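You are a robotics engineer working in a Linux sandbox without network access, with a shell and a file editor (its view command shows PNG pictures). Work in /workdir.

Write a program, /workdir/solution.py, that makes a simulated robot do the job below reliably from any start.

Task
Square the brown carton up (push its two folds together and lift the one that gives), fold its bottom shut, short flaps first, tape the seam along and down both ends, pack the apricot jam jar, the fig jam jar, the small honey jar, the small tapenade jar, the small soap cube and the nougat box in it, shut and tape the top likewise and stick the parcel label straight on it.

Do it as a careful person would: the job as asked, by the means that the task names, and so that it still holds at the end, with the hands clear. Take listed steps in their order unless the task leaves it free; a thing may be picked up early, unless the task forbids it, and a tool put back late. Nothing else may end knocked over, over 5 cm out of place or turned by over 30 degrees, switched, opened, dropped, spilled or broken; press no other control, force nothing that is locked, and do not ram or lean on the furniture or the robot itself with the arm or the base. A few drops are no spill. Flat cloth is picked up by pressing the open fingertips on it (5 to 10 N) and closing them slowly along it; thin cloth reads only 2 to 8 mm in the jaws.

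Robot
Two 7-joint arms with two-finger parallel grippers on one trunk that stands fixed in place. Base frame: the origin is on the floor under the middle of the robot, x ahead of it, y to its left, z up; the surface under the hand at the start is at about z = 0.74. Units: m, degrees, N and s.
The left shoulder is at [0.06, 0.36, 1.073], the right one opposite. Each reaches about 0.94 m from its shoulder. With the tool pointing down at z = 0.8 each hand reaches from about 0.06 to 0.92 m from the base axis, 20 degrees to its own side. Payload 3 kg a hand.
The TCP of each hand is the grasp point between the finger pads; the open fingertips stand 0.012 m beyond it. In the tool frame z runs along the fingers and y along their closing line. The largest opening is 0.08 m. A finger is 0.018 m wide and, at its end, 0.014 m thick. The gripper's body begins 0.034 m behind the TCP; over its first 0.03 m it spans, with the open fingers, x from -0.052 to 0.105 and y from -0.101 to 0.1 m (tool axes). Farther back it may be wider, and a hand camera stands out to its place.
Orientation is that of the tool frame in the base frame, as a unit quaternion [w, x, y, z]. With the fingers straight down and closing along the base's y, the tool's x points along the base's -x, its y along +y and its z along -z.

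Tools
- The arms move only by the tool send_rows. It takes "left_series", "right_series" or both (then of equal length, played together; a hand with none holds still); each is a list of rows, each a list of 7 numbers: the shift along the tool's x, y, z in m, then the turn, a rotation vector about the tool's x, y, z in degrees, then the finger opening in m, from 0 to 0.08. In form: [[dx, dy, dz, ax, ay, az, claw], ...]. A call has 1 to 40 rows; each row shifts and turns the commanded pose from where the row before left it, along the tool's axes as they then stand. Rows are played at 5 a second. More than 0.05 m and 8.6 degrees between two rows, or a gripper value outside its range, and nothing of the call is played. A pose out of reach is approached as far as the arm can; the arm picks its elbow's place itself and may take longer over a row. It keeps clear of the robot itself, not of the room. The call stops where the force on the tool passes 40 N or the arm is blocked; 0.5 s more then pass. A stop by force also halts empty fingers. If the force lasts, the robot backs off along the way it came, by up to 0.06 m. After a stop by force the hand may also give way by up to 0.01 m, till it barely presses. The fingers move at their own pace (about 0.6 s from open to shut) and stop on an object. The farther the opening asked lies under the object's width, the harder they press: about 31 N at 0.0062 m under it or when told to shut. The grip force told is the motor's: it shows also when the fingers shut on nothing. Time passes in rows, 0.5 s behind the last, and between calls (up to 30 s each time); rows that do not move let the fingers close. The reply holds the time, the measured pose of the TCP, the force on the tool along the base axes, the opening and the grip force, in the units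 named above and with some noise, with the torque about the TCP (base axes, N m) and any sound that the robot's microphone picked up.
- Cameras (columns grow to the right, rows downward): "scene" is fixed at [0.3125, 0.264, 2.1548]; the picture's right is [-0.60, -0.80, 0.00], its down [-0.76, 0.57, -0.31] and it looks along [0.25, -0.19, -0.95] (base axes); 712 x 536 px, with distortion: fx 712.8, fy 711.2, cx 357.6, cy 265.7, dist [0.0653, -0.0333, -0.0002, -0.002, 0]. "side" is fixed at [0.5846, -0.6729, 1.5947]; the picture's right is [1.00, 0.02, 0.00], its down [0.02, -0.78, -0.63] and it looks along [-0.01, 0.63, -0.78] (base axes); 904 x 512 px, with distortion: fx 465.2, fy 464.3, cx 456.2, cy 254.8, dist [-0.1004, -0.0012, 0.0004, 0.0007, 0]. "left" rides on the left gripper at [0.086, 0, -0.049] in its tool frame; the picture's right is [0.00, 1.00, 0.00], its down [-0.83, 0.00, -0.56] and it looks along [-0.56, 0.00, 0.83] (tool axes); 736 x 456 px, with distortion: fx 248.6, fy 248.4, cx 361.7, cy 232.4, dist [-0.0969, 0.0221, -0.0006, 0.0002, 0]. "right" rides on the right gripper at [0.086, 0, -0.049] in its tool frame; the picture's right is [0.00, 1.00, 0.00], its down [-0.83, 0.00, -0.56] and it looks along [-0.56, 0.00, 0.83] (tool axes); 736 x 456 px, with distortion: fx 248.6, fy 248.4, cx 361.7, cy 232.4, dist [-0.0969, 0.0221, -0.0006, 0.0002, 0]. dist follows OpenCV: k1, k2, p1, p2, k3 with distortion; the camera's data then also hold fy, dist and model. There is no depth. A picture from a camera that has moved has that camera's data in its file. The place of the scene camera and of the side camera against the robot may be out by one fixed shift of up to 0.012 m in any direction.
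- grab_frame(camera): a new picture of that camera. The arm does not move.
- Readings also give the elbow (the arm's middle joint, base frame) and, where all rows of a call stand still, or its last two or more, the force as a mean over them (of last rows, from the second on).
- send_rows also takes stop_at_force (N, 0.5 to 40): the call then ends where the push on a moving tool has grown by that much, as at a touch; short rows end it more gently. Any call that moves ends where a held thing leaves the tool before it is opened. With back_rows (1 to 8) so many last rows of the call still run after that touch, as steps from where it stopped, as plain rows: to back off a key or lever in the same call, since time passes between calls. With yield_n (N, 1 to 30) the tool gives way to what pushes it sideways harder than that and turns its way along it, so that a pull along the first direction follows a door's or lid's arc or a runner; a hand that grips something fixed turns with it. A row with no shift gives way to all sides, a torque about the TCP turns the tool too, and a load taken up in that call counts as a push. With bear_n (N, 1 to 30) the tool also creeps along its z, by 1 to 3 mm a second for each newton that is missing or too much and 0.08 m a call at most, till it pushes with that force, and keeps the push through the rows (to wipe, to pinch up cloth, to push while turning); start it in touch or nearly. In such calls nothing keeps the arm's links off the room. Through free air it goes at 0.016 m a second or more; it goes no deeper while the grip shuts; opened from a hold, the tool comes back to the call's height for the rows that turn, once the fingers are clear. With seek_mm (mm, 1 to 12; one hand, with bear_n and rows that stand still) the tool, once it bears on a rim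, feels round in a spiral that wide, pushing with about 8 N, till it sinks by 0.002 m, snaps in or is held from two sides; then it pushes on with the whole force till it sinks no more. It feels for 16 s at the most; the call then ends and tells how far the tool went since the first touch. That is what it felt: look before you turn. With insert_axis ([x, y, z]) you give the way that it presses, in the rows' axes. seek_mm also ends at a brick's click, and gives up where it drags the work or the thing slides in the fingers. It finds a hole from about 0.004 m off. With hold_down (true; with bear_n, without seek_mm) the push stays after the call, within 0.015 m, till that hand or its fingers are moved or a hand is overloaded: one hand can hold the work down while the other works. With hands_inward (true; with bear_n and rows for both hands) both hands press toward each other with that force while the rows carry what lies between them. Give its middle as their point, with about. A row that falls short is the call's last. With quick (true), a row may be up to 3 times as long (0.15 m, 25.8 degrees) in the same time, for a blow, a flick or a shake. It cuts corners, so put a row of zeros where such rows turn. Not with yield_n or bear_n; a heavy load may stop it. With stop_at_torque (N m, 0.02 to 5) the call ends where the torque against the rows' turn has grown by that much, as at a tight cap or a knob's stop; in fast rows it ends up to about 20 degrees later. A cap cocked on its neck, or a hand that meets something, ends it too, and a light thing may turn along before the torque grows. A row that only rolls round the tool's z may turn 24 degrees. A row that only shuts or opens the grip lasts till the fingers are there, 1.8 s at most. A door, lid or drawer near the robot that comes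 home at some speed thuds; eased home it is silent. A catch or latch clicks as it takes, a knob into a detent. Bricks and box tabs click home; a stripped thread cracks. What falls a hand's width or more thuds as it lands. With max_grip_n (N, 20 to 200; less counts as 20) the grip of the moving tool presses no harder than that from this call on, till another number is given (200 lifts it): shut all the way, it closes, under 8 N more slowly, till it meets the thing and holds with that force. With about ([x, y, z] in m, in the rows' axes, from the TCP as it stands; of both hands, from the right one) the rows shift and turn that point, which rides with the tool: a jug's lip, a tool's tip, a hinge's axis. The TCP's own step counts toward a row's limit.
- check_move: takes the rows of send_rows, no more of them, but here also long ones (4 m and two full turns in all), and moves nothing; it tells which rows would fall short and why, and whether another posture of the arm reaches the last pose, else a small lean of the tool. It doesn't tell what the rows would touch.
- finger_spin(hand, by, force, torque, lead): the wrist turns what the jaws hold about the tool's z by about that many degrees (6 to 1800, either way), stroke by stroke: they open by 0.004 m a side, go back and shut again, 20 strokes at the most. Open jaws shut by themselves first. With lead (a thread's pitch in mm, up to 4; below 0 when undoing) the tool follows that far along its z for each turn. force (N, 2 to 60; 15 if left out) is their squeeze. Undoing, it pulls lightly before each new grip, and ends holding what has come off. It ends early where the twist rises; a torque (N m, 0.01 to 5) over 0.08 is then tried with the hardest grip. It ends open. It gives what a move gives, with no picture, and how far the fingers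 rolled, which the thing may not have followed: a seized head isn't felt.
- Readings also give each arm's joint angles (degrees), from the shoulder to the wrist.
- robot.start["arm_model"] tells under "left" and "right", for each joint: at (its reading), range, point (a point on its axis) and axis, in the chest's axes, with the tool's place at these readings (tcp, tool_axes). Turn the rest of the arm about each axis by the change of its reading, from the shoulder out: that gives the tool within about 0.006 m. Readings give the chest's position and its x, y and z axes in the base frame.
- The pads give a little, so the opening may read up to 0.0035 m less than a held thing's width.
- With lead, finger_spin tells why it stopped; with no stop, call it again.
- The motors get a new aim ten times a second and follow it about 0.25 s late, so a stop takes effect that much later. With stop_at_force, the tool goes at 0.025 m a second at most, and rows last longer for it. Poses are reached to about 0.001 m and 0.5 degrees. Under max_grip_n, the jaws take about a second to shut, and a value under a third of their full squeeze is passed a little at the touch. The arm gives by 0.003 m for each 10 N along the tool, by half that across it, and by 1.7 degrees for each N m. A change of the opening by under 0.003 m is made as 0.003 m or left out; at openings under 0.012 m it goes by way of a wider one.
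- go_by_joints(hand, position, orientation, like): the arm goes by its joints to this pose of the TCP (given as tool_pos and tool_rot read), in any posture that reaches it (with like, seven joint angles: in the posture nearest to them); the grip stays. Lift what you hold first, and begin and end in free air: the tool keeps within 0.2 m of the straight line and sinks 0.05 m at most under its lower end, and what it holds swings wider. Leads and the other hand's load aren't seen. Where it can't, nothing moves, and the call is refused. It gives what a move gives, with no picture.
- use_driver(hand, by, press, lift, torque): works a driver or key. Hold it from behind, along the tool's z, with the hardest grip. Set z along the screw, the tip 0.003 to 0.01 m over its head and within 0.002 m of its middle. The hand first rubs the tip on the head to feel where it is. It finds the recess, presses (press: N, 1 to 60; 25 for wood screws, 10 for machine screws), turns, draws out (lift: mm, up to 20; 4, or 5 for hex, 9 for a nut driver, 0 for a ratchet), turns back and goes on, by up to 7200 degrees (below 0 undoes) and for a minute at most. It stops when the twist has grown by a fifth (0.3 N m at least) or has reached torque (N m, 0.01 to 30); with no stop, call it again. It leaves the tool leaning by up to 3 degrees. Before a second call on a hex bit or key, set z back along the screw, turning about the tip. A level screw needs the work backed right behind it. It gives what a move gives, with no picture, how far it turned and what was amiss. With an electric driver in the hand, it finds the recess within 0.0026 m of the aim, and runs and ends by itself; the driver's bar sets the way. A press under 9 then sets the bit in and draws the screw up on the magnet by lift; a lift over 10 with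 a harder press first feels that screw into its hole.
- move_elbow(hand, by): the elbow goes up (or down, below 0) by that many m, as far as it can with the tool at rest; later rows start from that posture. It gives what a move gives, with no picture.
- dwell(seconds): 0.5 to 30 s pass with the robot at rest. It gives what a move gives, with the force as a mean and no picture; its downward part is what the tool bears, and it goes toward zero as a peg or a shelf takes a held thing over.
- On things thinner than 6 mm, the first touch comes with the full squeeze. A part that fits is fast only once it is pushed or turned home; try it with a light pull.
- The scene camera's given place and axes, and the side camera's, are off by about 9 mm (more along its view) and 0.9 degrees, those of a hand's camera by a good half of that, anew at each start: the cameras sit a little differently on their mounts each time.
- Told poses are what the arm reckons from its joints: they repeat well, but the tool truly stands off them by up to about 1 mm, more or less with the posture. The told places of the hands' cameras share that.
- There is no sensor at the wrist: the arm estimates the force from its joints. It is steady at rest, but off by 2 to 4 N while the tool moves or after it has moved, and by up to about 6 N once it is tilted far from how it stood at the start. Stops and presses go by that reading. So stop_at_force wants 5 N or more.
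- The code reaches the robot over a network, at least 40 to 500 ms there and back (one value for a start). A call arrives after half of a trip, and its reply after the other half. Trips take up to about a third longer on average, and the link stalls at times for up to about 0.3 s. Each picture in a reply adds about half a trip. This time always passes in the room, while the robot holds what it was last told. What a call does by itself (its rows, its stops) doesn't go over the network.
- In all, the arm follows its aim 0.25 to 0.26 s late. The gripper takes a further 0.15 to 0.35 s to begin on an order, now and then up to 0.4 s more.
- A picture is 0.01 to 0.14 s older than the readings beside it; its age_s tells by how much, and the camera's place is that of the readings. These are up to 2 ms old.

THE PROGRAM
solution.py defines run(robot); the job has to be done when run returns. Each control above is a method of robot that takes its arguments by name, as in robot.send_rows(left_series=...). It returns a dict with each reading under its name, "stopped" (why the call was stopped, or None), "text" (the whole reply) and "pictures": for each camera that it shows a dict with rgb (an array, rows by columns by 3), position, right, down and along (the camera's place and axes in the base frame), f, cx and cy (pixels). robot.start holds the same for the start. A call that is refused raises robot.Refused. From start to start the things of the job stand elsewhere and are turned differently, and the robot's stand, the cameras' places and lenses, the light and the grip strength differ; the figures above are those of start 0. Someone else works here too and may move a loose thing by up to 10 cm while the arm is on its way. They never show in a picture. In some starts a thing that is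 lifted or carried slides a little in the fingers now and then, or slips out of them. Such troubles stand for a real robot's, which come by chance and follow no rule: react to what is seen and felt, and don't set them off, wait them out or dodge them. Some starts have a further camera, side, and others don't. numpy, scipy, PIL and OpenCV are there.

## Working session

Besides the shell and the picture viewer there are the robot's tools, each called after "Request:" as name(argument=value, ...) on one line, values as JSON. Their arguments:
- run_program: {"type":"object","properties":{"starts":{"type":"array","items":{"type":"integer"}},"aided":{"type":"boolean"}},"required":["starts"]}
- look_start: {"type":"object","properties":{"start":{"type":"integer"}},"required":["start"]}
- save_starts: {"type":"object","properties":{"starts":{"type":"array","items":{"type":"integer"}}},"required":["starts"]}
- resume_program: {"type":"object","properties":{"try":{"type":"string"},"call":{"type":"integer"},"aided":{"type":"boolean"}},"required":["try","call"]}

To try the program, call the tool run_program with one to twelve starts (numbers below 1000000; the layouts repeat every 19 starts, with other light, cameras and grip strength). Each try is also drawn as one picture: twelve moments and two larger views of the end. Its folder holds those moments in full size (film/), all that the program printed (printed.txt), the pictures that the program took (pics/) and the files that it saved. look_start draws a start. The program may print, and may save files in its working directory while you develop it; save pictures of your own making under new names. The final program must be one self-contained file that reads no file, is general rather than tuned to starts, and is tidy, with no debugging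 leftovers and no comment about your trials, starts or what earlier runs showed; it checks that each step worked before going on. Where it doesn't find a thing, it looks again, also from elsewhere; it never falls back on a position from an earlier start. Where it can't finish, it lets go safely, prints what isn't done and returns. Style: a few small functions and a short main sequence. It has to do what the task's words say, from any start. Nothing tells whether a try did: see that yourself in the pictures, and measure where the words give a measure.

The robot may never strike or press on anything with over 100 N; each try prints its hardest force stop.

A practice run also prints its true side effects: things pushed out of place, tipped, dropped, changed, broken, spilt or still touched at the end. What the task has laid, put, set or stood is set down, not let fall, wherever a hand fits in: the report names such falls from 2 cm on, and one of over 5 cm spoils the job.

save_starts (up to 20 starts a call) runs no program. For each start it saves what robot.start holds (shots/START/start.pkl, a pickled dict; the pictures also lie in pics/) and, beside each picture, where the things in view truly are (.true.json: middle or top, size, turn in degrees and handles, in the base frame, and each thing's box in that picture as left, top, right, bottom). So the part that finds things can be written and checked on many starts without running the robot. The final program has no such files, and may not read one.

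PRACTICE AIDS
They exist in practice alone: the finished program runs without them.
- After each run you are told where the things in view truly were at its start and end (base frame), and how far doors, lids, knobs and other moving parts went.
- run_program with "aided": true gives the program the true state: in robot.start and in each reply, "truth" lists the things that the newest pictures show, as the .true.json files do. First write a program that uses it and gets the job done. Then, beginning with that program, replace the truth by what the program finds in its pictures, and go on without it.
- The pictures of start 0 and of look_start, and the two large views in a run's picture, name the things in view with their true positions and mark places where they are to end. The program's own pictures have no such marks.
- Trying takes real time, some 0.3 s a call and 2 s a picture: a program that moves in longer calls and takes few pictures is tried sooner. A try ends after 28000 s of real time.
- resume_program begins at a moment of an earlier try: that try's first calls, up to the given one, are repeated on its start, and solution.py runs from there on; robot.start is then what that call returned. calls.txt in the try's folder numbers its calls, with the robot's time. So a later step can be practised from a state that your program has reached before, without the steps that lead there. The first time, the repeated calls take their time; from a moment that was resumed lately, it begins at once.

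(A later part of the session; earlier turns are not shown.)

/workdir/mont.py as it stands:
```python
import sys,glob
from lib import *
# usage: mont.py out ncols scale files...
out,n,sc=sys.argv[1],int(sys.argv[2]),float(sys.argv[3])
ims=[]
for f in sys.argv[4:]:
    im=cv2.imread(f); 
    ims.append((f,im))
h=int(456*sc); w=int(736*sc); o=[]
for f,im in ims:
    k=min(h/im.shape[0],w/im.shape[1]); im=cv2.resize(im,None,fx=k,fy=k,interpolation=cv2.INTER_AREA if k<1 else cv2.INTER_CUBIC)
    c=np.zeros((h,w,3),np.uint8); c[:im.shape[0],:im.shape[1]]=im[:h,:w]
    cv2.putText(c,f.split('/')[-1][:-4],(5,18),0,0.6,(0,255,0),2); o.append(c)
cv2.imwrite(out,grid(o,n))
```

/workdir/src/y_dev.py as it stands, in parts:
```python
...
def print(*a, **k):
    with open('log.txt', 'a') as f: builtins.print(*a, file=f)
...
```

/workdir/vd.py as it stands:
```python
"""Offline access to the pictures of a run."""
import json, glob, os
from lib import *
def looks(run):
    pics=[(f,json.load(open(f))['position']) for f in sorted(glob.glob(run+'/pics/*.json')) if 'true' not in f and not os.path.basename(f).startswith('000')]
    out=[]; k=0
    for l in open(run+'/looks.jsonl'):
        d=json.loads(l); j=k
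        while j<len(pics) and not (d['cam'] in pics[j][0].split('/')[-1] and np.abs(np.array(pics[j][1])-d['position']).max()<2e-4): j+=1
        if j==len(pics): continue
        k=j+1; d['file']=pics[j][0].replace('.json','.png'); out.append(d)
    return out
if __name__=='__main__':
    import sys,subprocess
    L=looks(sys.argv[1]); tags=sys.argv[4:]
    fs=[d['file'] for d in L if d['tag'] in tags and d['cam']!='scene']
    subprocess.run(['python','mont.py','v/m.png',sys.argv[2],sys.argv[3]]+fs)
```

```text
truly, at the start (base frame, m): apricot jam jar middle [0.661, 0.257, 0.774], turned -179.0 degrees; brown carton inside top [0.631, -0.018, 0.813], turned -123.0 degrees; fig jam jar middle [0.579, 0.255, 0.774], turned -179.0 degrees; small honey jar middle [0.663, 0.172, 0.774], turned -179.0 degrees; small tapenade jar middle [0.581, 0.17, 0.774], turned -179.0 degrees; small soap cube middle [0.659, 0.342, 0.767], turned -179.0 degrees; nougat box middle [0.578, 0.34, 0.765], turned -179.0 degrees; parcel label middle [0.689, -0.509, 0.815], turned -92.0 degrees; brown carton back wall middle [0.59, -0.158, 0.75], turned to 178.0 degrees (shut 90.0, open 0.0); brown carton back top flap middle [0.659, -0.203, 0.75], turned to 0.0 degrees (shut 90.0, open 0.0); brown carton right wall middle [0.573, -0.183, 0.744], turned to 2.0 degrees (shut 90.0, open 0.0); brown carton back bottom flap middle [0.52, -0.113, 0.75], turned to 0.0 degrees (shut 90.0, open 0.0); brown carton right top flap middle [0.64, -0.227, 0.744], turned to -0.0 degrees (shut 90.0, open 0.0); brown carton right bottom flap middle [0.506, -0.14, 0.744], turned to -0.0 degrees (shut 90.0, open 0.0); brown carton left wall middle [0.682, -0.016, 0.747], turned to 2.0 degrees (shut 90.0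, open 0.0); brown carton front top flap middle [0.735, -0.086, 0.741], turned to 0.0 degrees (shut 90.0, open 0.0)
truly, at the end (base frame, m): brown carton middle [0.601, -0.08, 0.743], turned -83.0 degrees; apricot jam jar middle [0.661, 0.257, 0.774], turned -179.0 degrees; brown carton inside top [0.558, -0.085, 0.813], turned -83.0 degrees; fig jam jar middle [0.579, 0.255, 0.774], turned -179.0 degrees; small honey jar middle [0.663, 0.172, 0.774], turned -179.0 degrees; small tapenade jar middle [0.581, 0.17, 0.774], turned -179.0 degrees; small soap cube middle [0.659, 0.342, 0.767], turned -179.0 degrees; nougat box middle [0.578, 0.34, 0.765], turned -179.0 degrees; parcel label middle [0.689, -0.509, 0.815], turned -92.0 degrees; brown carton back wall middle [0.615, -0.207, 0.804], turned to 155.6 degrees (shut 90.0, open 0.0); brown carton back bottom flap middle [0.533, -0.217, 0.802], turned to 0.0 degrees (shut 90.0, open 0.0); brown carton back top flap middle [0.697, -0.197, 0.806], turned to -0.6 degrees (shut 90.0, open 0.0); brown carton right wall middle [0.62, -0.244, 0.772], turned to 24.4 degrees (shut 90.0, open 0.0); brown carton right bottom flap middle [0.541, -0.253, 0.77], turned to 0.4 degrees (shut 90.0, open 0.0); brown carton left wall middle [0.596, -0.043, 0.775], turned to 24.4 degrees (shut 90.0, open 0.0); brown carton right top flap middle [0.699, -0.233, 0.774], turned to 1.8 degrees (shut 90.0, open 0.0)
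truly, parts that move: brown carton back wall turns from 90 (shut) to 0 (open) degrees: 178 at the start, 122.8 to 178 on the way, 155.6 at the end; brown carton back top flap turns from 90 (shut) to 0 (open) degrees: 0 at the start, -0.6 to 0 on the way, -0.6 at the end; brown carton right wall turns from 90 (shut) to 0 (open) degrees: 2 at the start, 2 to 57.2 on the way, 24.4 at the end; brown carton back bottom flap turns from 90 (shut) to 0 (open) degrees: 0 at the start, 0 to 0 on the way, 0 at the end; brown carton right top flap turns from 90 (shut) to 0 (open) degrees: -0 at the start, -0 to 1.8 on the way, 1.8 at the end; brown carton right bottom flap turns from 90 (shut) to 0 (open) degrees: -0 at the start, -0 to 0.4 on the way, 0.4 at the end; brown carton left wall turns from 90 (shut) to 0 (open) degrees: 2 at the start, 2 to 57.2 on the way, 24.4 at the end; brown carton front top flap turns from 90 (shut) to 0 (open) degrees: 0 at the start, 0 to 0.7 on the way, 0.7 at the end

start 61: the program ran to its end; ended at 561 s after 213 calls; force stops 0; side effects: none; picture: runs/064_start61/film.png
truly, at the start (base frame, m): brown carton middle [0.647, 0.027, 0.741], turned -119.0 degrees; apricot jam jar middle [0.744, 0.284, 0.774], turned 93.0 degrees; brown carton inside top [0.61, 0.047, 0.813], turned -119.0 degrees; fig jam jar middle [0.74, 0.366, 0.774], turned 93.0 degrees; small honey jar middle [0.659, 0.279, 0.774], turned 93.0 degrees; small tapenade jar middle [0.655, 0.361, 0.774], turned 93.0 degrees; small soap cube middle [0.829, 0.289, 0.767], turned 93.0 degrees; nougat box middle [0.825, 0.371, 0.765], turned 93.0 degrees; parcel label middle [0.67, -0.513, 0.815], turned -89.0 degrees; brown carton back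 top flap middle [0.653, -0.135, 0.75], turned to 0.0 degrees (shut 90.0, open 0.0); brown carton back wall middle [0.58, -0.096, 0.75], turned to 178.0 degrees (shut 90.0, open 0.0); brown carton right bottom flap middle [0.496, -0.084, 0.744], turned to -0.0 degrees (shut 90.0, open 0.0); brown carton back bottom flap middle [0.507, -0.056, 0.75], turned to 0.0 degrees (shut 90.0, open 0.0); green tape gun middle [0.674, -0.336, 0.769], turned -4.0 degrees; brown carton front top flap middle [0.72, -0.012, 0.741], turned to 0.0 degrees (shut 90.0, open 0.0); brown carton left top flap middle [0.731, 0.016, 0.747], turned to 0.0 degrees (shut 90.0, open 0.0)
truly, at the end (base frame, m): brown carton middle [0.602, 0.046, 0.858], turned 180.0 degrees; apricot jam jar middle [0.744, 0.284, 0.774], turned 93.0 degrees; brown carton inside top [0.602, -0.026, 0.9], turned 180.0 degrees; fig jam jar middle [0.74, 0.366, 0.774], turned 93.0 degrees; small honey jar middle [0.659, 0.279, 0.774], turned 93.0 degrees; small tapenade jar middle [0.655, 0.361, 0.774], turned 93.0 degrees; small soap cube middle [0.829, 0.289, 0.767], turned 93.0 degrees; nougat box middle [0.825, 0.371, 0.765], turned 93.0 degrees; parcel label middle [0.67, -0.513, 0.815], turned -89.0 degrees; brown carton back bottom flap middle [0.6, -0.062, 0.905], turned to 90.3 degrees (shut 90.0, open 0.0); brown carton front bottom flap middle [0.602, 0.01, 0.905], turned to 90.2 degrees (shut 90.0, open 0.0); brown carton right bottom flap middle [0.535, -0.026, 0.902], turned to 89.9 degrees (shut 90.0, open 0.0); brown carton left bottom flap middle [0.667, -0.026, 0.902], turned to 89.9 degrees (shut 90.0, open 0.0); brown carton back wall middle [0.6, -0.098, 0.858], turned to 90.8 degrees (shut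 90.0, open 0.0); brown carton right wall middle [0.499, -0.026, 0.858], turned to 89.2 degrees (shut 90.0, open 0.0)
truly, parts that move: brown carton back top flap turns from 90 (shut) to 0 (open) degrees: 0 at the start, 0 to 1 on the way, 1 at the end; brown carton back wall turns from 90 (shut) to 0 (open) degrees: 178 at the start, 45.5 to 178 on the way, 90.8 at the end; brown carton right bottom flap turns from 90 (shut) to 0 (open) degrees: -0 at the start, -0 to 102.9 on the way, 89.9 at the end; brown carton back bottom flap turns from 90 (shut) to 0 (open) degrees: 0 at the start, -57 to 90.3 on the way, 90.3 at the end; brown carton front top flap turns from 90 (shut) to 0 (open) degrees: 0 at the start, 0 to 0.2 on the way, 0.2 at the end; brown carton left top flap turns from 90 (shut) to 0 (open) degrees: 0 at the start, 0 to 0 on the way, 0 at the end; brown carton left bottom flap turns from 90 (shut) to 0 (open) degrees: 0 at the start, 0 to 102.6 on the way, 89.9 at the end; brown carton front bottom flap turns from 90 (shut) to 0 (open) degrees: 0 at the start, -57 to 90.3 on the way, 90.2 at the end

start 62: the program ran to its end; ended at 699 s after 265 calls; force stops 0; side effects: none; picture: runs/064_start62/film.png
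truly, at the start (base frame, m): brown carton middle [0.607, 0.107, 0.741], turned -69.0 degrees; apricot jam jar middle [0.794, 0.37, 0.774], turned 91.0 degrees; brown carton inside top [0.568, 0.092, 0.813], turned -69.0 degrees; fig jam jar middle [0.792, 0.452, 0.774], turned 91.0 degrees; small honey jar middle [0.709, 0.368, 0.774], turned 91.0 degrees; small tapenade jar middle [0.707, 0.45, 0.774], turned 91.0 degrees; small soap cube middle [0.879, 0.372, 0.767], turned 91.0 degrees; nougat box middle [0.877, 0.454, 0.765], turned 91.0 degrees; parcel label middle [0.733, -0.415, 0.815], turned -88.0 degrees; brown carton back bottom flap middle [0.579, -0.053, 0.75], turned to 0.0 degrees (shut 90.0, open 0.0); brown carton right bottom flap middle [0.593, -0.08, 0.744], turned to -0.0 degrees (shut 90.0, open 0.0); brown carton front bottom flap middle [0.53, 0.078, 0.741], turned to 0.0 degrees (shut 90.0, open 0.0); brown carton back wall middle [0.657, -0.024, 0.75], turned to 178.0 degrees (shut 90.0, open 0.0); brown carton left bottom flap middle [0.522, 0.107, 0.747], turned to 0.0 degrees (shut 90.0, open 0.0); brown carton right wall middle [0.667, -0.052, 0.744], turned to 2.0 degrees (shut 90.0, open 0.0); brown carton left wall middle [0.597, 0.135, 0.747], turned to 2.0 degrees (shut 90.0, open 0.0)
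truly, at the end (base frame, m): brown carton middle [0.601, 0.054, 0.858], turned 179.0 degrees; apricot jam jar middle [0.794, 0.37, 0.774], turned 91.0 degrees; brown carton inside top [0.6, -0.017, 0.9], turned 179.0 degrees; fig jam jar middle [0.792, 0.452, 0.774], turned 91.0 degrees; small honey jar middle [0.709, 0.368, 0.774], turned 91.0 degrees; small tapenade jar middle [0.707, 0.45, 0.774], turned 91.0 degrees; small soap cube middle [0.879, 0.372, 0.767], turned 91.0 degrees; nougat box middle [0.877, 0.454, 0.765], turned 91.0 degrees; parcel label middle [0.733, -0.415, 0.815], turned -88.0 degrees; brown carton left bottom flap middle [0.665, -0.017, 0.902], turned to 89.8 degrees (shut 90.0, open 0.0); brown carton back bottom flap middle [0.598, -0.053, 0.905], turned to 90.1 degrees (shut 90.0, open 0.0); brown carton left wall middle [0.701, -0.018, 0.858], turned to 89.2 degrees (shut 90.0, open 0.0); brown carton back wall middle [0.598, -0.089, 0.858], turned to 90.8 degrees (shut 90.0, open 0.0); brown carton front bottom flap middle [0.601, 0.019, 0.905], turned to 90.1 degrees (shut 90.0, open 0.0); brown carton right bottom flap middle [0.533, -0.017, 0.902], turned to 89.8 degrees (shut 90.0, open 0.0); brown carton right wall middle [0.498, -0.016, 0.858], turned to 89.2 degrees (shut 90.0, open 0.0)
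truly, parts that move: brown carton back bottom flap turns from 90 (shut) to 0 (open) degrees: 0 at the start, -57.2 to 90.3 on the way, 90.1 at the end; brown carton right bottom flap turns from 90 (shut) to 0 (open) degrees: -0 at the start, -0 to 102.8 on the way, 89.8 at the end; brown carton front bottom flap turns from 90 (shut) to 0 (open) degrees: 0 at the start, -56.6 to 90.3 on the way, 90.1 at the end; brown carton back wall turns from 90 (shut) to 0 (open) degrees: 178 at the start, 45.7 to 178 on the way, 90.8 at the end; brown carton left bottom flap turns from 90 (shut) to 0 (open) degrees: 0 at the start, 0 to 102.6 on the way, 89.8 at the end; brown carton right wall turns from 90 (shut) to 0 (open) degrees: 2 at the start, 2 to 134.3 on the way, 89.2 at the end; brown carton left wall turns from 90 (shut) to 0 (open) degrees: 2 at the start, 2 to 100.1 on the way, 89.2 at the end; brown carton left top flap turns from 90 (shut) to 0 (open) degrees: 0 at the start, 0 to 0 on the way, 0 at the end

start 63: the program ran to its end; ended at 717 s after 285 calls; force stops 0; side effects: none; picture: runs/064_start63/film.png
truly, at the start (base frame, m): brown carton middle [0.562, -0.103, 0.741], turned -71.0 degrees; apricot jam jar middle [0.667, 0.182, 0.774], turned 12.0 degrees; brown carton inside top [0.523, -0.117, 0.813], turned -71.0 degrees; fig jam jar middle [0.747, 0.199, 0.774], turned 12.0 degrees; small honey jar middle [0.649, 0.265, 0.774], turned 12.0 degrees; small tapenade jar middle [0.729, 0.282, 0.774], turned 12.0 degrees; small soap cube middle [0.685, 0.099, 0.767], turned 12.0 degrees; nougat box middle [0.765, 0.116, 0.765], turned 12.0 degrees; parcel label middle [0.653, -0.568, 0.815], turned -73.0 degrees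; brown carton front bottom flap middle [0.484, -0.13, 0.741], turned to 0.0 degrees (shut 90.0, open 0.0); brown carton back wall middle [0.608, -0.235, 0.75], turned to 178.0 degrees (shut 90.0, open 0.0); brown carton back bottom flap middle [0.53, -0.262, 0.75], turned to 0.0 degrees (shut 90.0, open 0.0); brown carton left bottom flap middle [0.477, -0.101, 0.747], turned to 0.0 degrees (shut 90.0, open 0.0); brown carton left wall middle [0.552, -0.075, 0.747], turned to 2.0 degrees (shut 90.0, open 0.0); brown carton right bottom flap middle [0.543, -0.29, 0.744], turned to -0.0 degrees (shut 90.0, open 0.0); brown carton front top flap middle [0.641, -0.076, 0.741], turned to 0.0 degrees (shut 90.0, open 0.0)
truly, at the end (base frame, m): brown carton middle [0.589, -0.005, 0.858], turned -179.0 degrees; apricot jam jar middle [0.667, 0.182, 0.774], turned 12.0 degrees; brown carton inside top [0.59, -0.077, 0.9], turned -179.0 degrees; fig jam jar middle [0.747, 0.199, 0.774], turned 12.0 degrees; small honey jar middle [0.649, 0.265, 0.774], turned 12.0 degrees; small tapenade jar middle [0.729, 0.282, 0.774], turned 12.0 degrees; small soap cube middle [0.685, 0.099, 0.767], turned 12.0 degrees; nougat box middle [0.765, 0.116, 0.765], turned 12.0 degrees; parcel label middle [0.653, -0.568, 0.815], turned -73.0 degrees; brown carton left bottom flap middle [0.656, -0.076, 0.902], turned to 89.8 degrees (shut 90.0, open 0.0); brown carton back bottom flap middle [0.59, -0.113, 0.905], turned to 90.0 degrees (shut 90.0, open 0.0); brown carton left wall middle [0.692, -0.075, 0.858], turned to 89.8 degrees (shut 90.0, open 0.0); brown carton back wall middle [0.591, -0.149, 0.858], turned to 90.2 degrees (shut 90.0, open 0.0); brown carton right bottom flap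 middle [0.524, -0.078, 0.902], turned to 89.8 degrees (shut 90.0, open 0.0); brown carton front bottom flap middle [0.589, -0.041, 0.905], turned to 90.1 degrees (shut 90.0, open 0.0); brown carton right wall middle [0.488, -0.079, 0.858], turned to 89.8 degrees (shut 90.0, open 0.0)
truly, parts that move: brown carton front bottom flap turns from 90 (shut) to 0 (open) degrees: 0 at the start, -56.8 to 90.3 on the way, 90.1 at the end; brown carton back wall turns from 90 (shut) to 0 (open) degrees: 178 at the start, 45.8 to 178 on the way, 90.2 at the end; brown carton back bottom flap turns from 90 (shut) to 0 (open) degrees: 0 at the start, -58.6 to 90.3 on the way, 90 at the end; brown carton left bottom flap turns from 90 (shut) to 0 (open) degrees: 0 at the start, 0 to 102.5 on the way, 89.8 at the end; brown carton left wall turns from 90 (shut) to 0 (open) degrees: 2 at the start, 2 to 134.2 on the way, 89.8 at the end; brown carton right bottom flap turns from 90 (shut) to 0 (open) degrees: -0 at the start, -0 to 102.6 on the way, 89.8 at the end; brown carton front top flap turns from 90 (shut) to 0 (open) degrees: 0 at the start, 0 to 0.4 on the way, 0.4 at the end; brown carton back top flap turns from 90 (shut) to 0 (open) degrees: 0 at the start, 0 to 1.2 on the way, 0.5 at the end

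start 64: the program ran to its end; ended at 686 s after 246 calls; force stops 0; side effects: none; picture: runs/064_start64/film.png
truly, at the start (base frame, m): brown carton middle [0.631, 0.037, 0.741], turned -103.0 degrees; apricot jam jar middle [0.714, 0.342, 0.774], turned -22.0 degrees; brown carton inside top [0.59, 0.046, 0.813], turned -103.0 degrees; fig jam jar middle [0.79, 0.311, 0.774], turned -22.0 degrees; small honey jar middle [0.746, 0.421, 0.774], turned -22.0 degrees; small tapenade jar middle [0.822, 0.39, 0.774], turned -22.0 degrees; small soap cube middle [0.682, 0.263, 0.767], turned -22.0 degrees; nougat box middle [0.758, 0.233, 0.765], turned -22.0 degrees; parcel label middle [0.714, -0.51, 0.815], turned -90.0 degrees; brown carton back wall middle [0.599, -0.1, 0.75], turned to 178.0 degrees (shut 90.0, open 0.0); brown carton back bottom flap middle [0.518, -0.081, 0.75], turned to 0.0 degrees (shut 90.0, open 0.0); brown carton back top flap middle [0.679, -0.118, 0.75], turned to 0.0 degrees (shut 90.0, open 0.0); brown carton left bottom flap middle [0.56, 0.084, 0.747], turned to 0.0 degrees (shut 90.0, open 0.0); green tape gun middle [0.659, -0.355, 0.769], turned 0.0 degrees; goods tray middle [0.752, 0.327, 0.748], turned -22.0 degrees; brown carton front bottom flap middle [0.55, 0.056, 0.741], turned to 0.0 degrees (shut 90.0, open 0.0)
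truly, at the end (base frame, m): brown carton middle [0.58, 0.055, 0.858], turned -178.0 degrees; apricot jam jar middle [0.714, 0.342, 0.774], turned -22.0 degrees; brown carton inside top [0.582, -0.016, 0.9], turned -178.0 degrees; fig jam jar middle [0.79, 0.311, 0.774], turned -22.0 degrees; small honey jar middle [0.746, 0.421, 0.774], turned -22.0 degrees; small tapenade jar middle [0.822, 0.39, 0.774], turned -22.0 degrees; small soap cube middle [0.682, 0.263, 0.767], turned -22.0 degrees; nougat box middle [0.758, 0.233, 0.765], turned -22.0 degrees; parcel label middle [0.714, -0.51, 0.815], turned -90.0 degrees; brown carton left bottom flap middle [0.648, -0.014, 0.902], turned to 89.9 degrees (shut 90.0, open 0.0); brown carton back bottom flap middle [0.583, -0.052, 0.905], turned to 90.1 degrees (shut 90.0, open 0.0); brown carton left wall middle [0.684, -0.014, 0.858], turned to 89.7 degrees (shut 90.0, open 0.0); brown carton back wall middle [0.584, -0.088, 0.858], turned to 90.3 degrees (shut 90.0, open 0.0); brown carton front bottom flap middle [0.581, 0.02, 0.905], turned to 90.2 degrees (shut 90.0, open 0.0); brown carton right bottom flap middle [0.516, -0.018, 0.902], turned to 89.9 degrees (shut 90.0, open 0.0); brown carton right wall middle [0.481, -0.019, 0.858], turned to 89.7 degrees (shut 90.0, open 0.0)
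truly, parts that move: brown carton back wall turns from 90 (shut) to 0 (open) degrees: 178 at the start, 46 to 178 on the way, 90.3 at the end; brown carton back bottom flap turns from 90 (shut) to 0 (open) degrees: 0 at the start, -56.3 to 90.4 on the way, 90.1 at the end; brown carton back top flap turns from 90 (shut) to 0 (open) degrees: 0 at the start, 0 to 1 on the way, 0.8 at the end; brown carton left bottom flap turns from 90 (shut) to 0 (open) degrees: 0 at the start, 0 to 102.7 on the way, 89.9 at the end; brown carton front bottom flap turns from 90 (shut) to 0 (open) degrees: 0 at the start, -57.1 to 90.3 on the way, 90.2 at the end; brown carton left wall turns from 90 (shut) to 0 (open) degrees: 2 at the start, 2 to 134 on the way, 89.7 at the end; brown carton right bottom flap turns from 90 (shut) to 0 (open) degrees: -0 at the start, -0 to 102.8 on the way, 89.9 at the end; brown carton right wall turns from 90 (shut) to 0 (open) degrees: 2 at the start, 2 to 90.3 on the way, 89.7 at the end

start 65: the program ran to its end; ended at 732 s after 307 calls; force stops 0; side effects: none; picture: runs/064_start65/film.png
truly, at the start (base frame, m): apricot jam jar middle [0.632, 0.468, 0.774], turned -106.0 degrees; brown carton inside top [0.646, 0.152, 0.813], turned -126.0 degrees; fig jam jar middle [0.61, 0.389, 0.774], turned -106.0 degrees; small honey jar middle [0.714, 0.445, 0.774], turned -106.0 degrees; small tapenade jar middle [0.692, 0.366, 0.774], turned -106.0 degrees; small soap cube middle [0.55, 0.491, 0.767], turned -106.0 degrees; nougat box middle [0.528, 0.412, 0.765], turned -106.0 degrees; parcel label middle [0.689, -0.404, 0.815], turned -97.0 degrees; brown carton right bottom flap middle [0.516, 0.036, 0.744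], turned to -0.0 degrees (shut 90.0, open 0.0); brown carton right wall middle [0.581, -0.011, 0.744], turned to 2.0 degrees (shut 90.0, open 0.0); brown carton back bottom flap middle [0.531, 0.062, 0.75], turned to 0.0 degrees (shut 90.0, open 0.0); brown carton back wall middle [0.598, 0.014, 0.75], turned to 178.0 degrees (shut 90.0, open 0.0); brown carton right top flap middle [0.645, -0.057, 0.744], turned to -0.0 degrees (shut 90.0, open 0.0); brown carton back top flap middle [0.665, -0.035, 0.75], turned to 0.0 degrees (shut 90.0, open 0.0); green tape gun middle [0.635, -0.243, 0.769], turned 4.0 degrees; brown carton front bottom flap middle [0.613, 0.176, 0.741], turned to 0.0 degrees (shut 90.0, open 0.0)
truly, at the end (base frame, m): brown carton middle [0.607, 0.073, 0.858], turned 173.0 degrees; apricot jam jar middle [0.632, 0.468, 0.774], turned -106.0 degrees; brown carton inside top [0.598, 0.002, 0.9], turned 173.0 degrees; fig jam jar middle [0.61, 0.389, 0.774], turned -106.0 degrees; small honey jar middle [0.714, 0.445, 0.774], turned -106.0 degrees; small tapenade jar middle [0.692, 0.366, 0.774], turned -106.0 degrees; small soap cube middle [0.55, 0.491, 0.767], turned -106.0 degrees; nougat box middle [0.528, 0.412, 0.765], turned -106.0 degrees; parcel label middle [0.689, -0.404, 0.815], turned -97.0 degrees; brown carton left bottom flap middle [0.663, -0.006, 0.902], turned to 89.9 degrees (shut 90.0, open 0.0); brown carton back bottom flap middle [0.592, -0.033, 0.905], turned to 90.1 degrees (shut 90.0, open 0.0); brown carton left wall middle [0.698, -0.011, 0.858], turned to 89.3 degrees (shut 90.0, open 0.0); brown carton back wall middle [0.588, -0.069, 0.858], turned to 90.7 degrees (shut 90.0, open 0.0); brown carton right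 bottom flap middle [0.532, 0.01, 0.902], turned to 89.9 degrees (shut 90.0, open 0.0); brown carton front bottom flap middle [0.603, 0.038, 0.905], turned to 90.2 degrees (shut 90.0, open 0.0); brown carton right wall middle [0.497, 0.015, 0.858], turned to 89.3 degrees (shut 90.0, open 0.0)
truly, parts that move: brown carton right bottom flap turns from 90 (shut) to 0 (open) degrees: -0 at the start, -0 to 102.6 on the way, 89.9 at the end; brown carton right wall turns from 90 (shut) to 0 (open) degrees: 2 at the start, 2 to 133.4 on the way, 89.3 at the end; brown carton back bottom flap turns from 90 (shut) to 0 (open) degrees: 0 at the start, -57.2 to 90.3 on the way, 90.1 at the end; brown carton back wall turns from 90 (shut) to 0 (open) degrees: 178 at the start, 46.6 to 178 on the way, 90.7 at the end; brown carton right top flap turns from 90 (shut) to 0 (open) degrees: -0 at the start, -0 to -0 on the way, -0 at the end; brown carton back top flap turns from 90 (shut) to 0 (open) degrees: 0 at the start, -0.2 to 1.1 on the way, -0.2 at the end; brown carton front bottom flap turns from 90 (shut) to 0 (open) degrees: 0 at the start, -56.3 to 90.3 on the way, 90.2 at the end; brown carton left bottom flap turns from 90 (shut) to 0 (open) degrees: 0 at the start, 0 to 102.8 on the way, 89.9 at the end

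start 66: the program ran to its end; ended at 472 s after 167 calls; force stops 1, the hardest at 40 N; side effects: none; picture: runs/064_start66/film.png
truly, at the start (base frame, m): brown carton middle [0.587, 0.035, 0.741], turned -69.0 degrees; apricot jam jar middle [0.591, 0.318, 0.774], turned 69.0 degrees; brown carton inside top [0.547, 0.02, 0.813], turned -69.0 degrees; fig jam jar middle [0.62, 0.395, 0.774], turned 69.0 degrees; small honey jar middle [0.512, 0.348, 0.774], turned 69.0 degrees; small tapenade jar middle [0.541, 0.425, 0.774], turned 69.0 degrees; small soap cube middle [0.671, 0.288, 0.767], turned 69.0 degrees; nougat box middle [0.7, 0.365, 0.765], turned 69.0 degrees; parcel label middle [0.612, -0.463, 0.815], turned -83.0 degrees; brown carton back bottom flap middle [0.559, -0.125, 0.75], turned to 0.0 degrees (shut 90.0, open 0.0); brown carton back wall middle [0.636, -0.096, 0.75], turned to 178.0 degrees (shut 90.0, open 0.0); brown carton front bottom flap middle [0.509, 0.005, 0.741], turned to 0.0 degrees (shut 90.0, open 0.0); brown carton left bottom flap middle [0.502, 0.035, 0.747], turned to 0.0 degrees (shut 90.0, open 0.0); brown carton left wall middle [0.576, 0.063, 0.747], turned to 2.0 degrees (shut 90.0, open 0.0); brown carton back top flap middle [0.714, -0.067, 0.75], turned to 0.0 degrees (shut 90.0, open 0.0); green tape gun middle [0.597, -0.309, 0.769], turned 0.0 degrees
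truly, at the end (base frame, m): brown carton middle [0.129, 0.397, 0.046], turned 21.0 degrees; apricot jam jar middle [0.591, 0.318, 0.774], turned 69.0 degrees; fig jam jar middle [0.62, 0.395, 0.774], turned 69.0 degrees; small honey jar middle [0.512, 0.348, 0.774], turned 69.0 degrees; small tapenade jar middle [0.541, 0.425, 0.774], turned 69.0 degrees; small soap cube middle [0.671, 0.288, 0.767], turned 69.0 degrees; nougat box middle [0.7, 0.365, 0.765], turned 69.0 degrees; parcel label middle [0.612, -0.463, 0.815], turned -83.0 degrees
truly, parts that move: brown carton back bottom flap turns from 90 (shut) to 0 (open) degrees: 0 at the start, -57.8 to 90.3 on the way, 90.2 at the end; brown carton back wall turns from 90 (shut) to 0 (open) degrees: 178 at the start, 45.6 to 178 on the way, 90.3 at the end; brown carton front bottom flap turns from 90 (shut) to 0 (open) degrees: 0 at the start, -56.4 to 90.2 on the way, 90.2 at the end; brown carton left bottom flap turns from 90 (shut) to 0 (open) degrees: 0 at the start, 0 to 102.7 on the way, 89.9 at the end; brown carton left wall turns from 90 (shut) to 0 (open) degrees: 2 at the start, 2 to 134.4 on the way, 89.7 at the end; brown carton back top flap turns from 90 (shut) to 0 (open) degrees: 0 at the start, 0 to 0.3 on the way, 0.3 at the end; brown carton left top flap turns from 90 (shut) to 0 (open) degrees: 0 at the start, -0.2 to 0 on the way, -0.2 at the end; brown carton right bottom flap turns from 90 (shut) to 0 (open) degrees: -0 at the start, -0 to 102.8 on the way, 89.9 at the end

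start 67: the program ran to its end; ended at 787 s after 283 calls; force stops 0; side effects: none; picture: runs/064_start67/film.png
truly, at the start (base frame, m): brown carton middle [0.607, 0.088, 0.741], turned -99.0 degrees; apricot jam jar middle [0.74, 0.41, 0.774], turned -137.0 degrees; brown carton inside top [0.566, 0.094, 0.813], turned -99.0 degrees; fig jam jar middle [0.68, 0.355, 0.774], turned -137.0 degrees; small honey jar middle [0.798, 0.348, 0.774], turned -137.0 degrees; small tapenade jar middle [0.737, 0.292, 0.774], turned -137.0 degrees; small soap cube middle [0.683, 0.473, 0.767], turned -137.0 degrees; nougat box middle [0.622, 0.417, 0.765], turned -137.0 degrees; parcel label middle [0.636, -0.415, 0.815], turned -82.0 degrees; brown carton back top flap middle [0.667, -0.064, 0.75], turned to 0.0 degrees (shut 90.0, open 0.0); brown carton back wall middle [0.585, -0.051, 0.75], turned to 178.0 degrees (shut 90.0, open 0.0); brown carton right wall middle [0.58, -0.081, 0.744], turned to 2.0 degrees (shut 90.0, open 0.0); brown carton front top flap middle [0.689, 0.074, 0.741], turned to 0.0 degrees (shut 90.0, open 0.0); green tape gun middle [0.609, -0.227, 0.769], turned -9.0 degrees; brown carton left top flap middle [0.69, 0.105, 0.747], turned to 0.0 degrees (shut 90.0, open 0.0); brown carton back bottom flap middle [0.503, -0.038, 0.75], turned to 0.0 degrees (shut 90.0, open 0.0)
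truly, at the end (base frame, m): brown carton middle [0.599, 0.061, 0.858], turned 179.0 degrees; apricot jam jar middle [0.74, 0.41, 0.774], turned -137.0 degrees; brown carton inside top [0.598, -0.01, 0.9], turned 179.0 degrees; fig jam jar middle [0.68, 0.355, 0.774], turned -137.0 degrees; small honey jar middle [0.798, 0.348, 0.774], turned -137.0 degrees; small tapenade jar middle [0.737, 0.292, 0.774], turned -137.0 degrees; small soap cube middle [0.683, 0.473, 0.767], turned -137.0 degrees; nougat box middle [0.622, 0.417, 0.765], turned -137.0 degrees; parcel label middle [0.636, -0.415, 0.815], turned -82.0 degrees; brown carton left bottom flap middle [0.664, -0.011, 0.902], turned to 89.7 degrees (shut 90.0, open 0.0); brown carton back bottom flap middle [0.597, -0.046, 0.905], turned to 89.9 degrees (shut 90.0, open 0.0); brown carton left wall middle [0.699, -0.012, 0.858], turned to 89.7 degrees (shut 90.0, open 0.0); brown carton back wall middle [0.597, -0.082, 0.858], turned to 90.3 degrees (shut 90.0, open 0.0); brown carton front bottom flap middle [0.598, 0.026, 0.905], turned to 90.0 degrees (shut 90.0, open 0.0); brown carton right bottom flap middle [0.532, -0.01, 0.902], turned to 89.7 degrees (shut 90.0, open 0.0); brown carton right wall middle [0.496, -0.009, 0.858], turned to 89.7 degrees (shut 90.0, open 0.0)
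truly, parts that move: brown carton back top flap turns from 90 (shut) to 0 (open) degrees: 0 at the start, 0 to 1.1 on the way, 0.5 at the end; brown carton back wall turns from 90 (shut) to 0 (open) degrees: 178 at the start, 45.9 to 178 on the way, 90.3 at the end; brown carton right wall turns from 90 (shut) to 0 (open) degrees: 2 at the start, 2 to 134.1 on the way, 89.7 at the end; brown carton front top flap turns from 90 (shut) to 0 (open) degrees: 0 at the start, 0 to 0.2 on the way, 0.2 at the end; brown carton left top flap turns from 90 (shut) to 0 (open) degrees: 0 at the start, 0 to 0 on the way, 0 at the end; brown carton back bottom flap turns from 90 (shut) to 0 (open) degrees: 0 at the start, -57.2 to 90.3 on the way, 89.9 at the end; brown carton left bottom flap turns from 90 (shut) to 0 (open) degrees: 0 at the start, 0 to 102.6 on the way, 89.7 at the end; brown carton front bottom flap turns from 90 (shut) to 0 (open) degrees: 0 at the start, -55.5 to 90.3 on the way, 90 at the end

start 44: the program ran to its end; ended at 980 s after 383 calls; force stops 0; side effects: none; picture: runs/064_start44/film.png
truly, at the start (base frame, m): brown carton middle [0.562, -0.103, 0.741], turned -71.0 degrees; apricot jam jar middle [0.667, 0.182, 0.774], turned 12.0 degrees; brown carton inside top [0.523, -0.117, 0.813], turned -71.0 degrees; fig jam jar middle [0.747, 0.199, 0.774], turned 12.0 degrees; small honey jar middle [0.649, 0.265, 0.774], turned 12.0 degrees; small tapenade jar middle [0.729, 0.282, 0.774], turned 12.0 degrees; small soap cube middle [0.685, 0.099, 0.767], turned 12.0 degrees; nougat box middle [0.765, 0.116, 0.765], turned 12.0 degrees; parcel label middle [0.653, -0.568, 0.815], turned -73.0 degrees; brown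 carton back bottom flap middle [0.53, -0.262, 0.75], turned to 0.0 degrees (shut 90.0, open 0.0); brown carton back wall middle [0.608, -0.235, 0.75], turned to 178.0 degrees (shut 90.0, open 0.0); brown carton front bottom flap middle [0.484, -0.13, 0.741], turned to 0.0 degrees (shut 90.0, open 0.0); brown carton left bottom flap middle [0.477, -0.101, 0.747], turned to 0.0 degrees (shut 90.0, open 0.0); green tape gun middle [0.603, -0.398, 0.769], turned 1.0 degrees; brown carton left wall middle [0.552, -0.075, 0.747], turned to 2.0 degrees (shut 90.0, open 0.0); brown carton back top flap middle [0.687, -0.208, 0.75], turned to 0.0 degrees (shut 90.0, open 0.0)
truly, at the end (base frame, m): brown carton middle [0.576, -0.01, 0.789], turned -1.0 degrees; apricot jam jar middle [0.643, -0.114, 0.775], turned 8.0 degrees; brown carton inside top [0.575, -0.081, 0.747], turned -1.0 degrees; fig jam jar middle [0.645, -0.046, 0.775], turned 10.0 degrees; small honey jar middle [0.508, -0.109, 0.775], turned 8.0 degrees; small tapenade jar middle [0.512, -0.044, 0.775], turned 9.0 degrees; small soap cube middle [0.576, -0.113, 0.765], turned -1.0 degrees; nougat box middle [0.577, -0.046, 0.763], turned -1.0 degrees; parcel label middle [0.567, -0.054, 0.838], turned -91.0 degrees; brown carton back top flap middle [0.575, -0.117, 0.836], turned to 90.0 degrees (shut 90.0, open 0.0); brown carton left top flap middle [0.509, -0.08, 0.833], turned to 89.9 degrees (shut 90.0, open 0.0); brown carton back wall middle [0.575, -0.153, 0.789], turned to 90.5 degrees (shut 90.0, open 0.0); brown carton left wall middle [0.474, -0.08, 0.789], turned to 89.5 degrees (shut 90.0, open 0.0); brown carton front top flap middle [0.576, -0.045, 0.836], turned to 90.2 degrees (shut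 90.0, open 0.0); brown carton right top flap middle [0.641, -0.082, 0.833], turned to 89.9 degrees (shut 90.0, open 0.0); green tape gun middle [0.613, -0.397, 0.769], turned 3.0 degrees
truly, parts that move: brown carton back bottom flap turns from 90 (shut) to 0 (open) degrees: 0 at the start, -58.1 to 90.3 on the way, 90 at the end; brown carton back wall turns from 90 (shut) to 0 (open) degrees: 178 at the start, 45.5 to 178 on the way, 90.5 at the end; brown carton front bottom flap turns from 90 (shut) to 0 (open) degrees: 0 at the start, -56.3 to 90.3 on the way, 90 at the end; brown carton left bottom flap turns from 90 (shut) to 0 (open) degrees: 0 at the start, 0 to 102.4 on the way, 89.7 at the end; brown carton left wall turns from 90 (shut) to 0 (open) degrees: 2 at the start, 2 to 134.5 on the way, 89.5 at the end; brown carton back top flap turns from 90 (shut) to 0 (open) degrees: 0 at the start, -122.9 to 90.3 on the way, 90 at the end; brown carton front top flap turns from 90 (shut) to 0 (open) degrees: 0 at the start, -146.1 to 90.3 on the way, 90.2 at the end; brown carton right top flap turns from 90 (shut) to 0 (open) degrees: -0 at the start, -99.4 to 113.5 on the way, 89.9 at the end
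```

```bash
cd /workdir; for s in 59 61 62 63 64 65 66 67 44; do echo "--- $s"; grep -aE "slip|> press|> tape|Trouble|FAILED|label off" runs/064_start$s/log.txt | sed -e 's/np.float64//g;s/   > //;s/ False//;s/; the commanded.*//;s/up true slip/T/;s/\(0\.[0-9][0-9]\)[0-9]*/\1/g' | cut -c1-90 | tr '\n' ';' ; echo; done
```

```text
--- 59
slip 2,-0,-2 0.78;T 4,-2,-1 grip 20.7;press 107,43 True;press 0,36;press 81,29 True;tape True [(1.0), (0.33)];slip 3,3,-1 0.77;T 5,0,-1 grip 21.1;press 130,38;press 0,32;press 58,34;tape True [(1.0), (0.33)];slip 5,3,-1 0.76;T 5,1,-1 grip 21.0;press 130,46;press 0,35;press 120,24 True;tape True [(1.0), (0.33)];FAILED three attempts;
--- 61
slip 4,0,-12 0.65;T 5,-1,-12 grip 19.8;press 124,39 True;press 0,29;press 60,23 True;tape True [(1.0), (0.33)];see_carton FAILED [0.33, 0.34, 0.3];Trouble: the carton is not to be seen in the form that it should have;see_carton FAILED [0.34, 0.34, 0.3];Trouble: the carton is not to be seen in the form that it should have;see_carton FAILED [0.32, 0.32, 0.27];Trouble: the carton is not to be seen in the form that it should have;FAILED the long flaps do not get shut;
--- 62
slip 5,0,-1 0.80;T 6,-1,1 grip 44.0;press 75,60;press 36,26;press 87,37;tape True [(0.0), (1.0)];slip 5,1,-1 0.79;T 6,0,0 grip 43.9;press 59,60;press 10,30;press 69,42;tape True [(0.0), (1.0)];slip 6,0,0 0.77;T 5,-1,0 grip 44.0;press 50,58;press 0,30;press 47,32;tape True [(0.0), (1.0)];FAILED three attempts;
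--- 63
slip 2,1,-1 0.77;T 3,-1,-0 grip 22.1;press 120,47 True;press 10,30;press 109,39;tape True [(1.0), (0.33)];slip 5,0,-1 0.79;T 5,-1,-0 grip 22.4;press 130,44;press 0,38;press 44,32;tape True [(1.0), (0.33)];slip 7,2,-2 0.77;T 7,1,-0 grip 21.9;press 130,44;press 0,26;press 59,38;tape True [(1.0), (0.33)];FAILED three attempts;
--- 64
slip 7,1,3 0.75;T 4,-1,0 grip 37.3;press 70,63;press 0,31;Trouble: the tape gun is caught;tape [(0.0), (1.0)];slip 8,3,5 0.73;T 4,1,1 grip 38.2;press 64,63;press 0,40;Trouble: the tape gun is caught;tape [(0.0), (1.0)];slip 6,4,3 0.75;T 3,2,1 grip 38.1;press 46,60;press 0,39;press 44,40;tape [(1.0), (1.0)];FAILED three attempts;
--- 65
slip 4,1,-1 0.72;T 6,-1,1 grip 21.2;press 130,48 True;press 27,28;press 74,33;tape True [(0.0), (1.0)];see_carton FAILED [0.32, 0.33, 0.3];Trouble: the carton is not to be seen in the form that it should have;slip 2,3,-1 0.75;T 3,2,1 grip 21.0;press 115,61;press 24,30;press 36,33;tape True [(0.0), (0.33)];slip 4,3,0 0.73;T 4,2,1 grip 21.2;press 130,55;press 21,24;press 93,39;tape True [(0.0), (1.0)];FAILED three attempts;
--- 66
slip 6,2,0 0.81;T 7,1,1 grip 38.8;press 63,59;press 50,32;press 83,32;see_carton FAILED [0.12, 0.11, 0.14, 0.14, 0.07, 0.08];FAILED the carton is not to be seen in the form that it should have;
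--- 67
slip 3,2,-1 0.80;T 5,-0,0 grip 20.9;press 130,53 True;press 0,41;press 59,34;tape True [(1.0), (0.33)];slip 4,1,-2 0.81;T 5,-1,0 grip 20.9;press 130,53;press 0,32;press 59,32;tape True [(1.0), (0.33)];slip 5,2,-2 0.79;T 6,1,-1 grip 20.0;press 130,57;press 0,26;press 75,32;tape True [(1.0), (0.33)];FAILED three attempts;
--- 44
slip 4,4,-1 0.73;T 4,-1,1 grip 38.3;press 94,62;press 0,25;press 46,38;tape True [(1.0), (1.0)];slip 4,4,-1 0.74;T 5,-0,1 grip 37.8;press 68,63;press 0,30;press 47,34;tape True [(1.0), (1.0)];label off [-0.00  0.02] 0.21 0.89;
```

```bash
cd /workdir && cat > pk.py <<'E'
# pk.py run tag[,tag] [first last] -> files
import sys
from vd import looks
for a in sys.argv[1:]:
    r,tag,*sl=a.split(':'); L=[d['file'] for d in looks('runs/'+r) if d['tag'] in tag.split(',')]
    print(*(L[int(sl[0]):int(sl[1]) if sl[1] else None] if sl else L))
E
python mont.py v/a.png 2 0.8 $(python pk.py 064_start59:is_taped:0:2 064_start62:is_taped:0:2 064_start65:is_taped:0:2 064_start44:is_taped:0:2)
```

```text
(no output)
```

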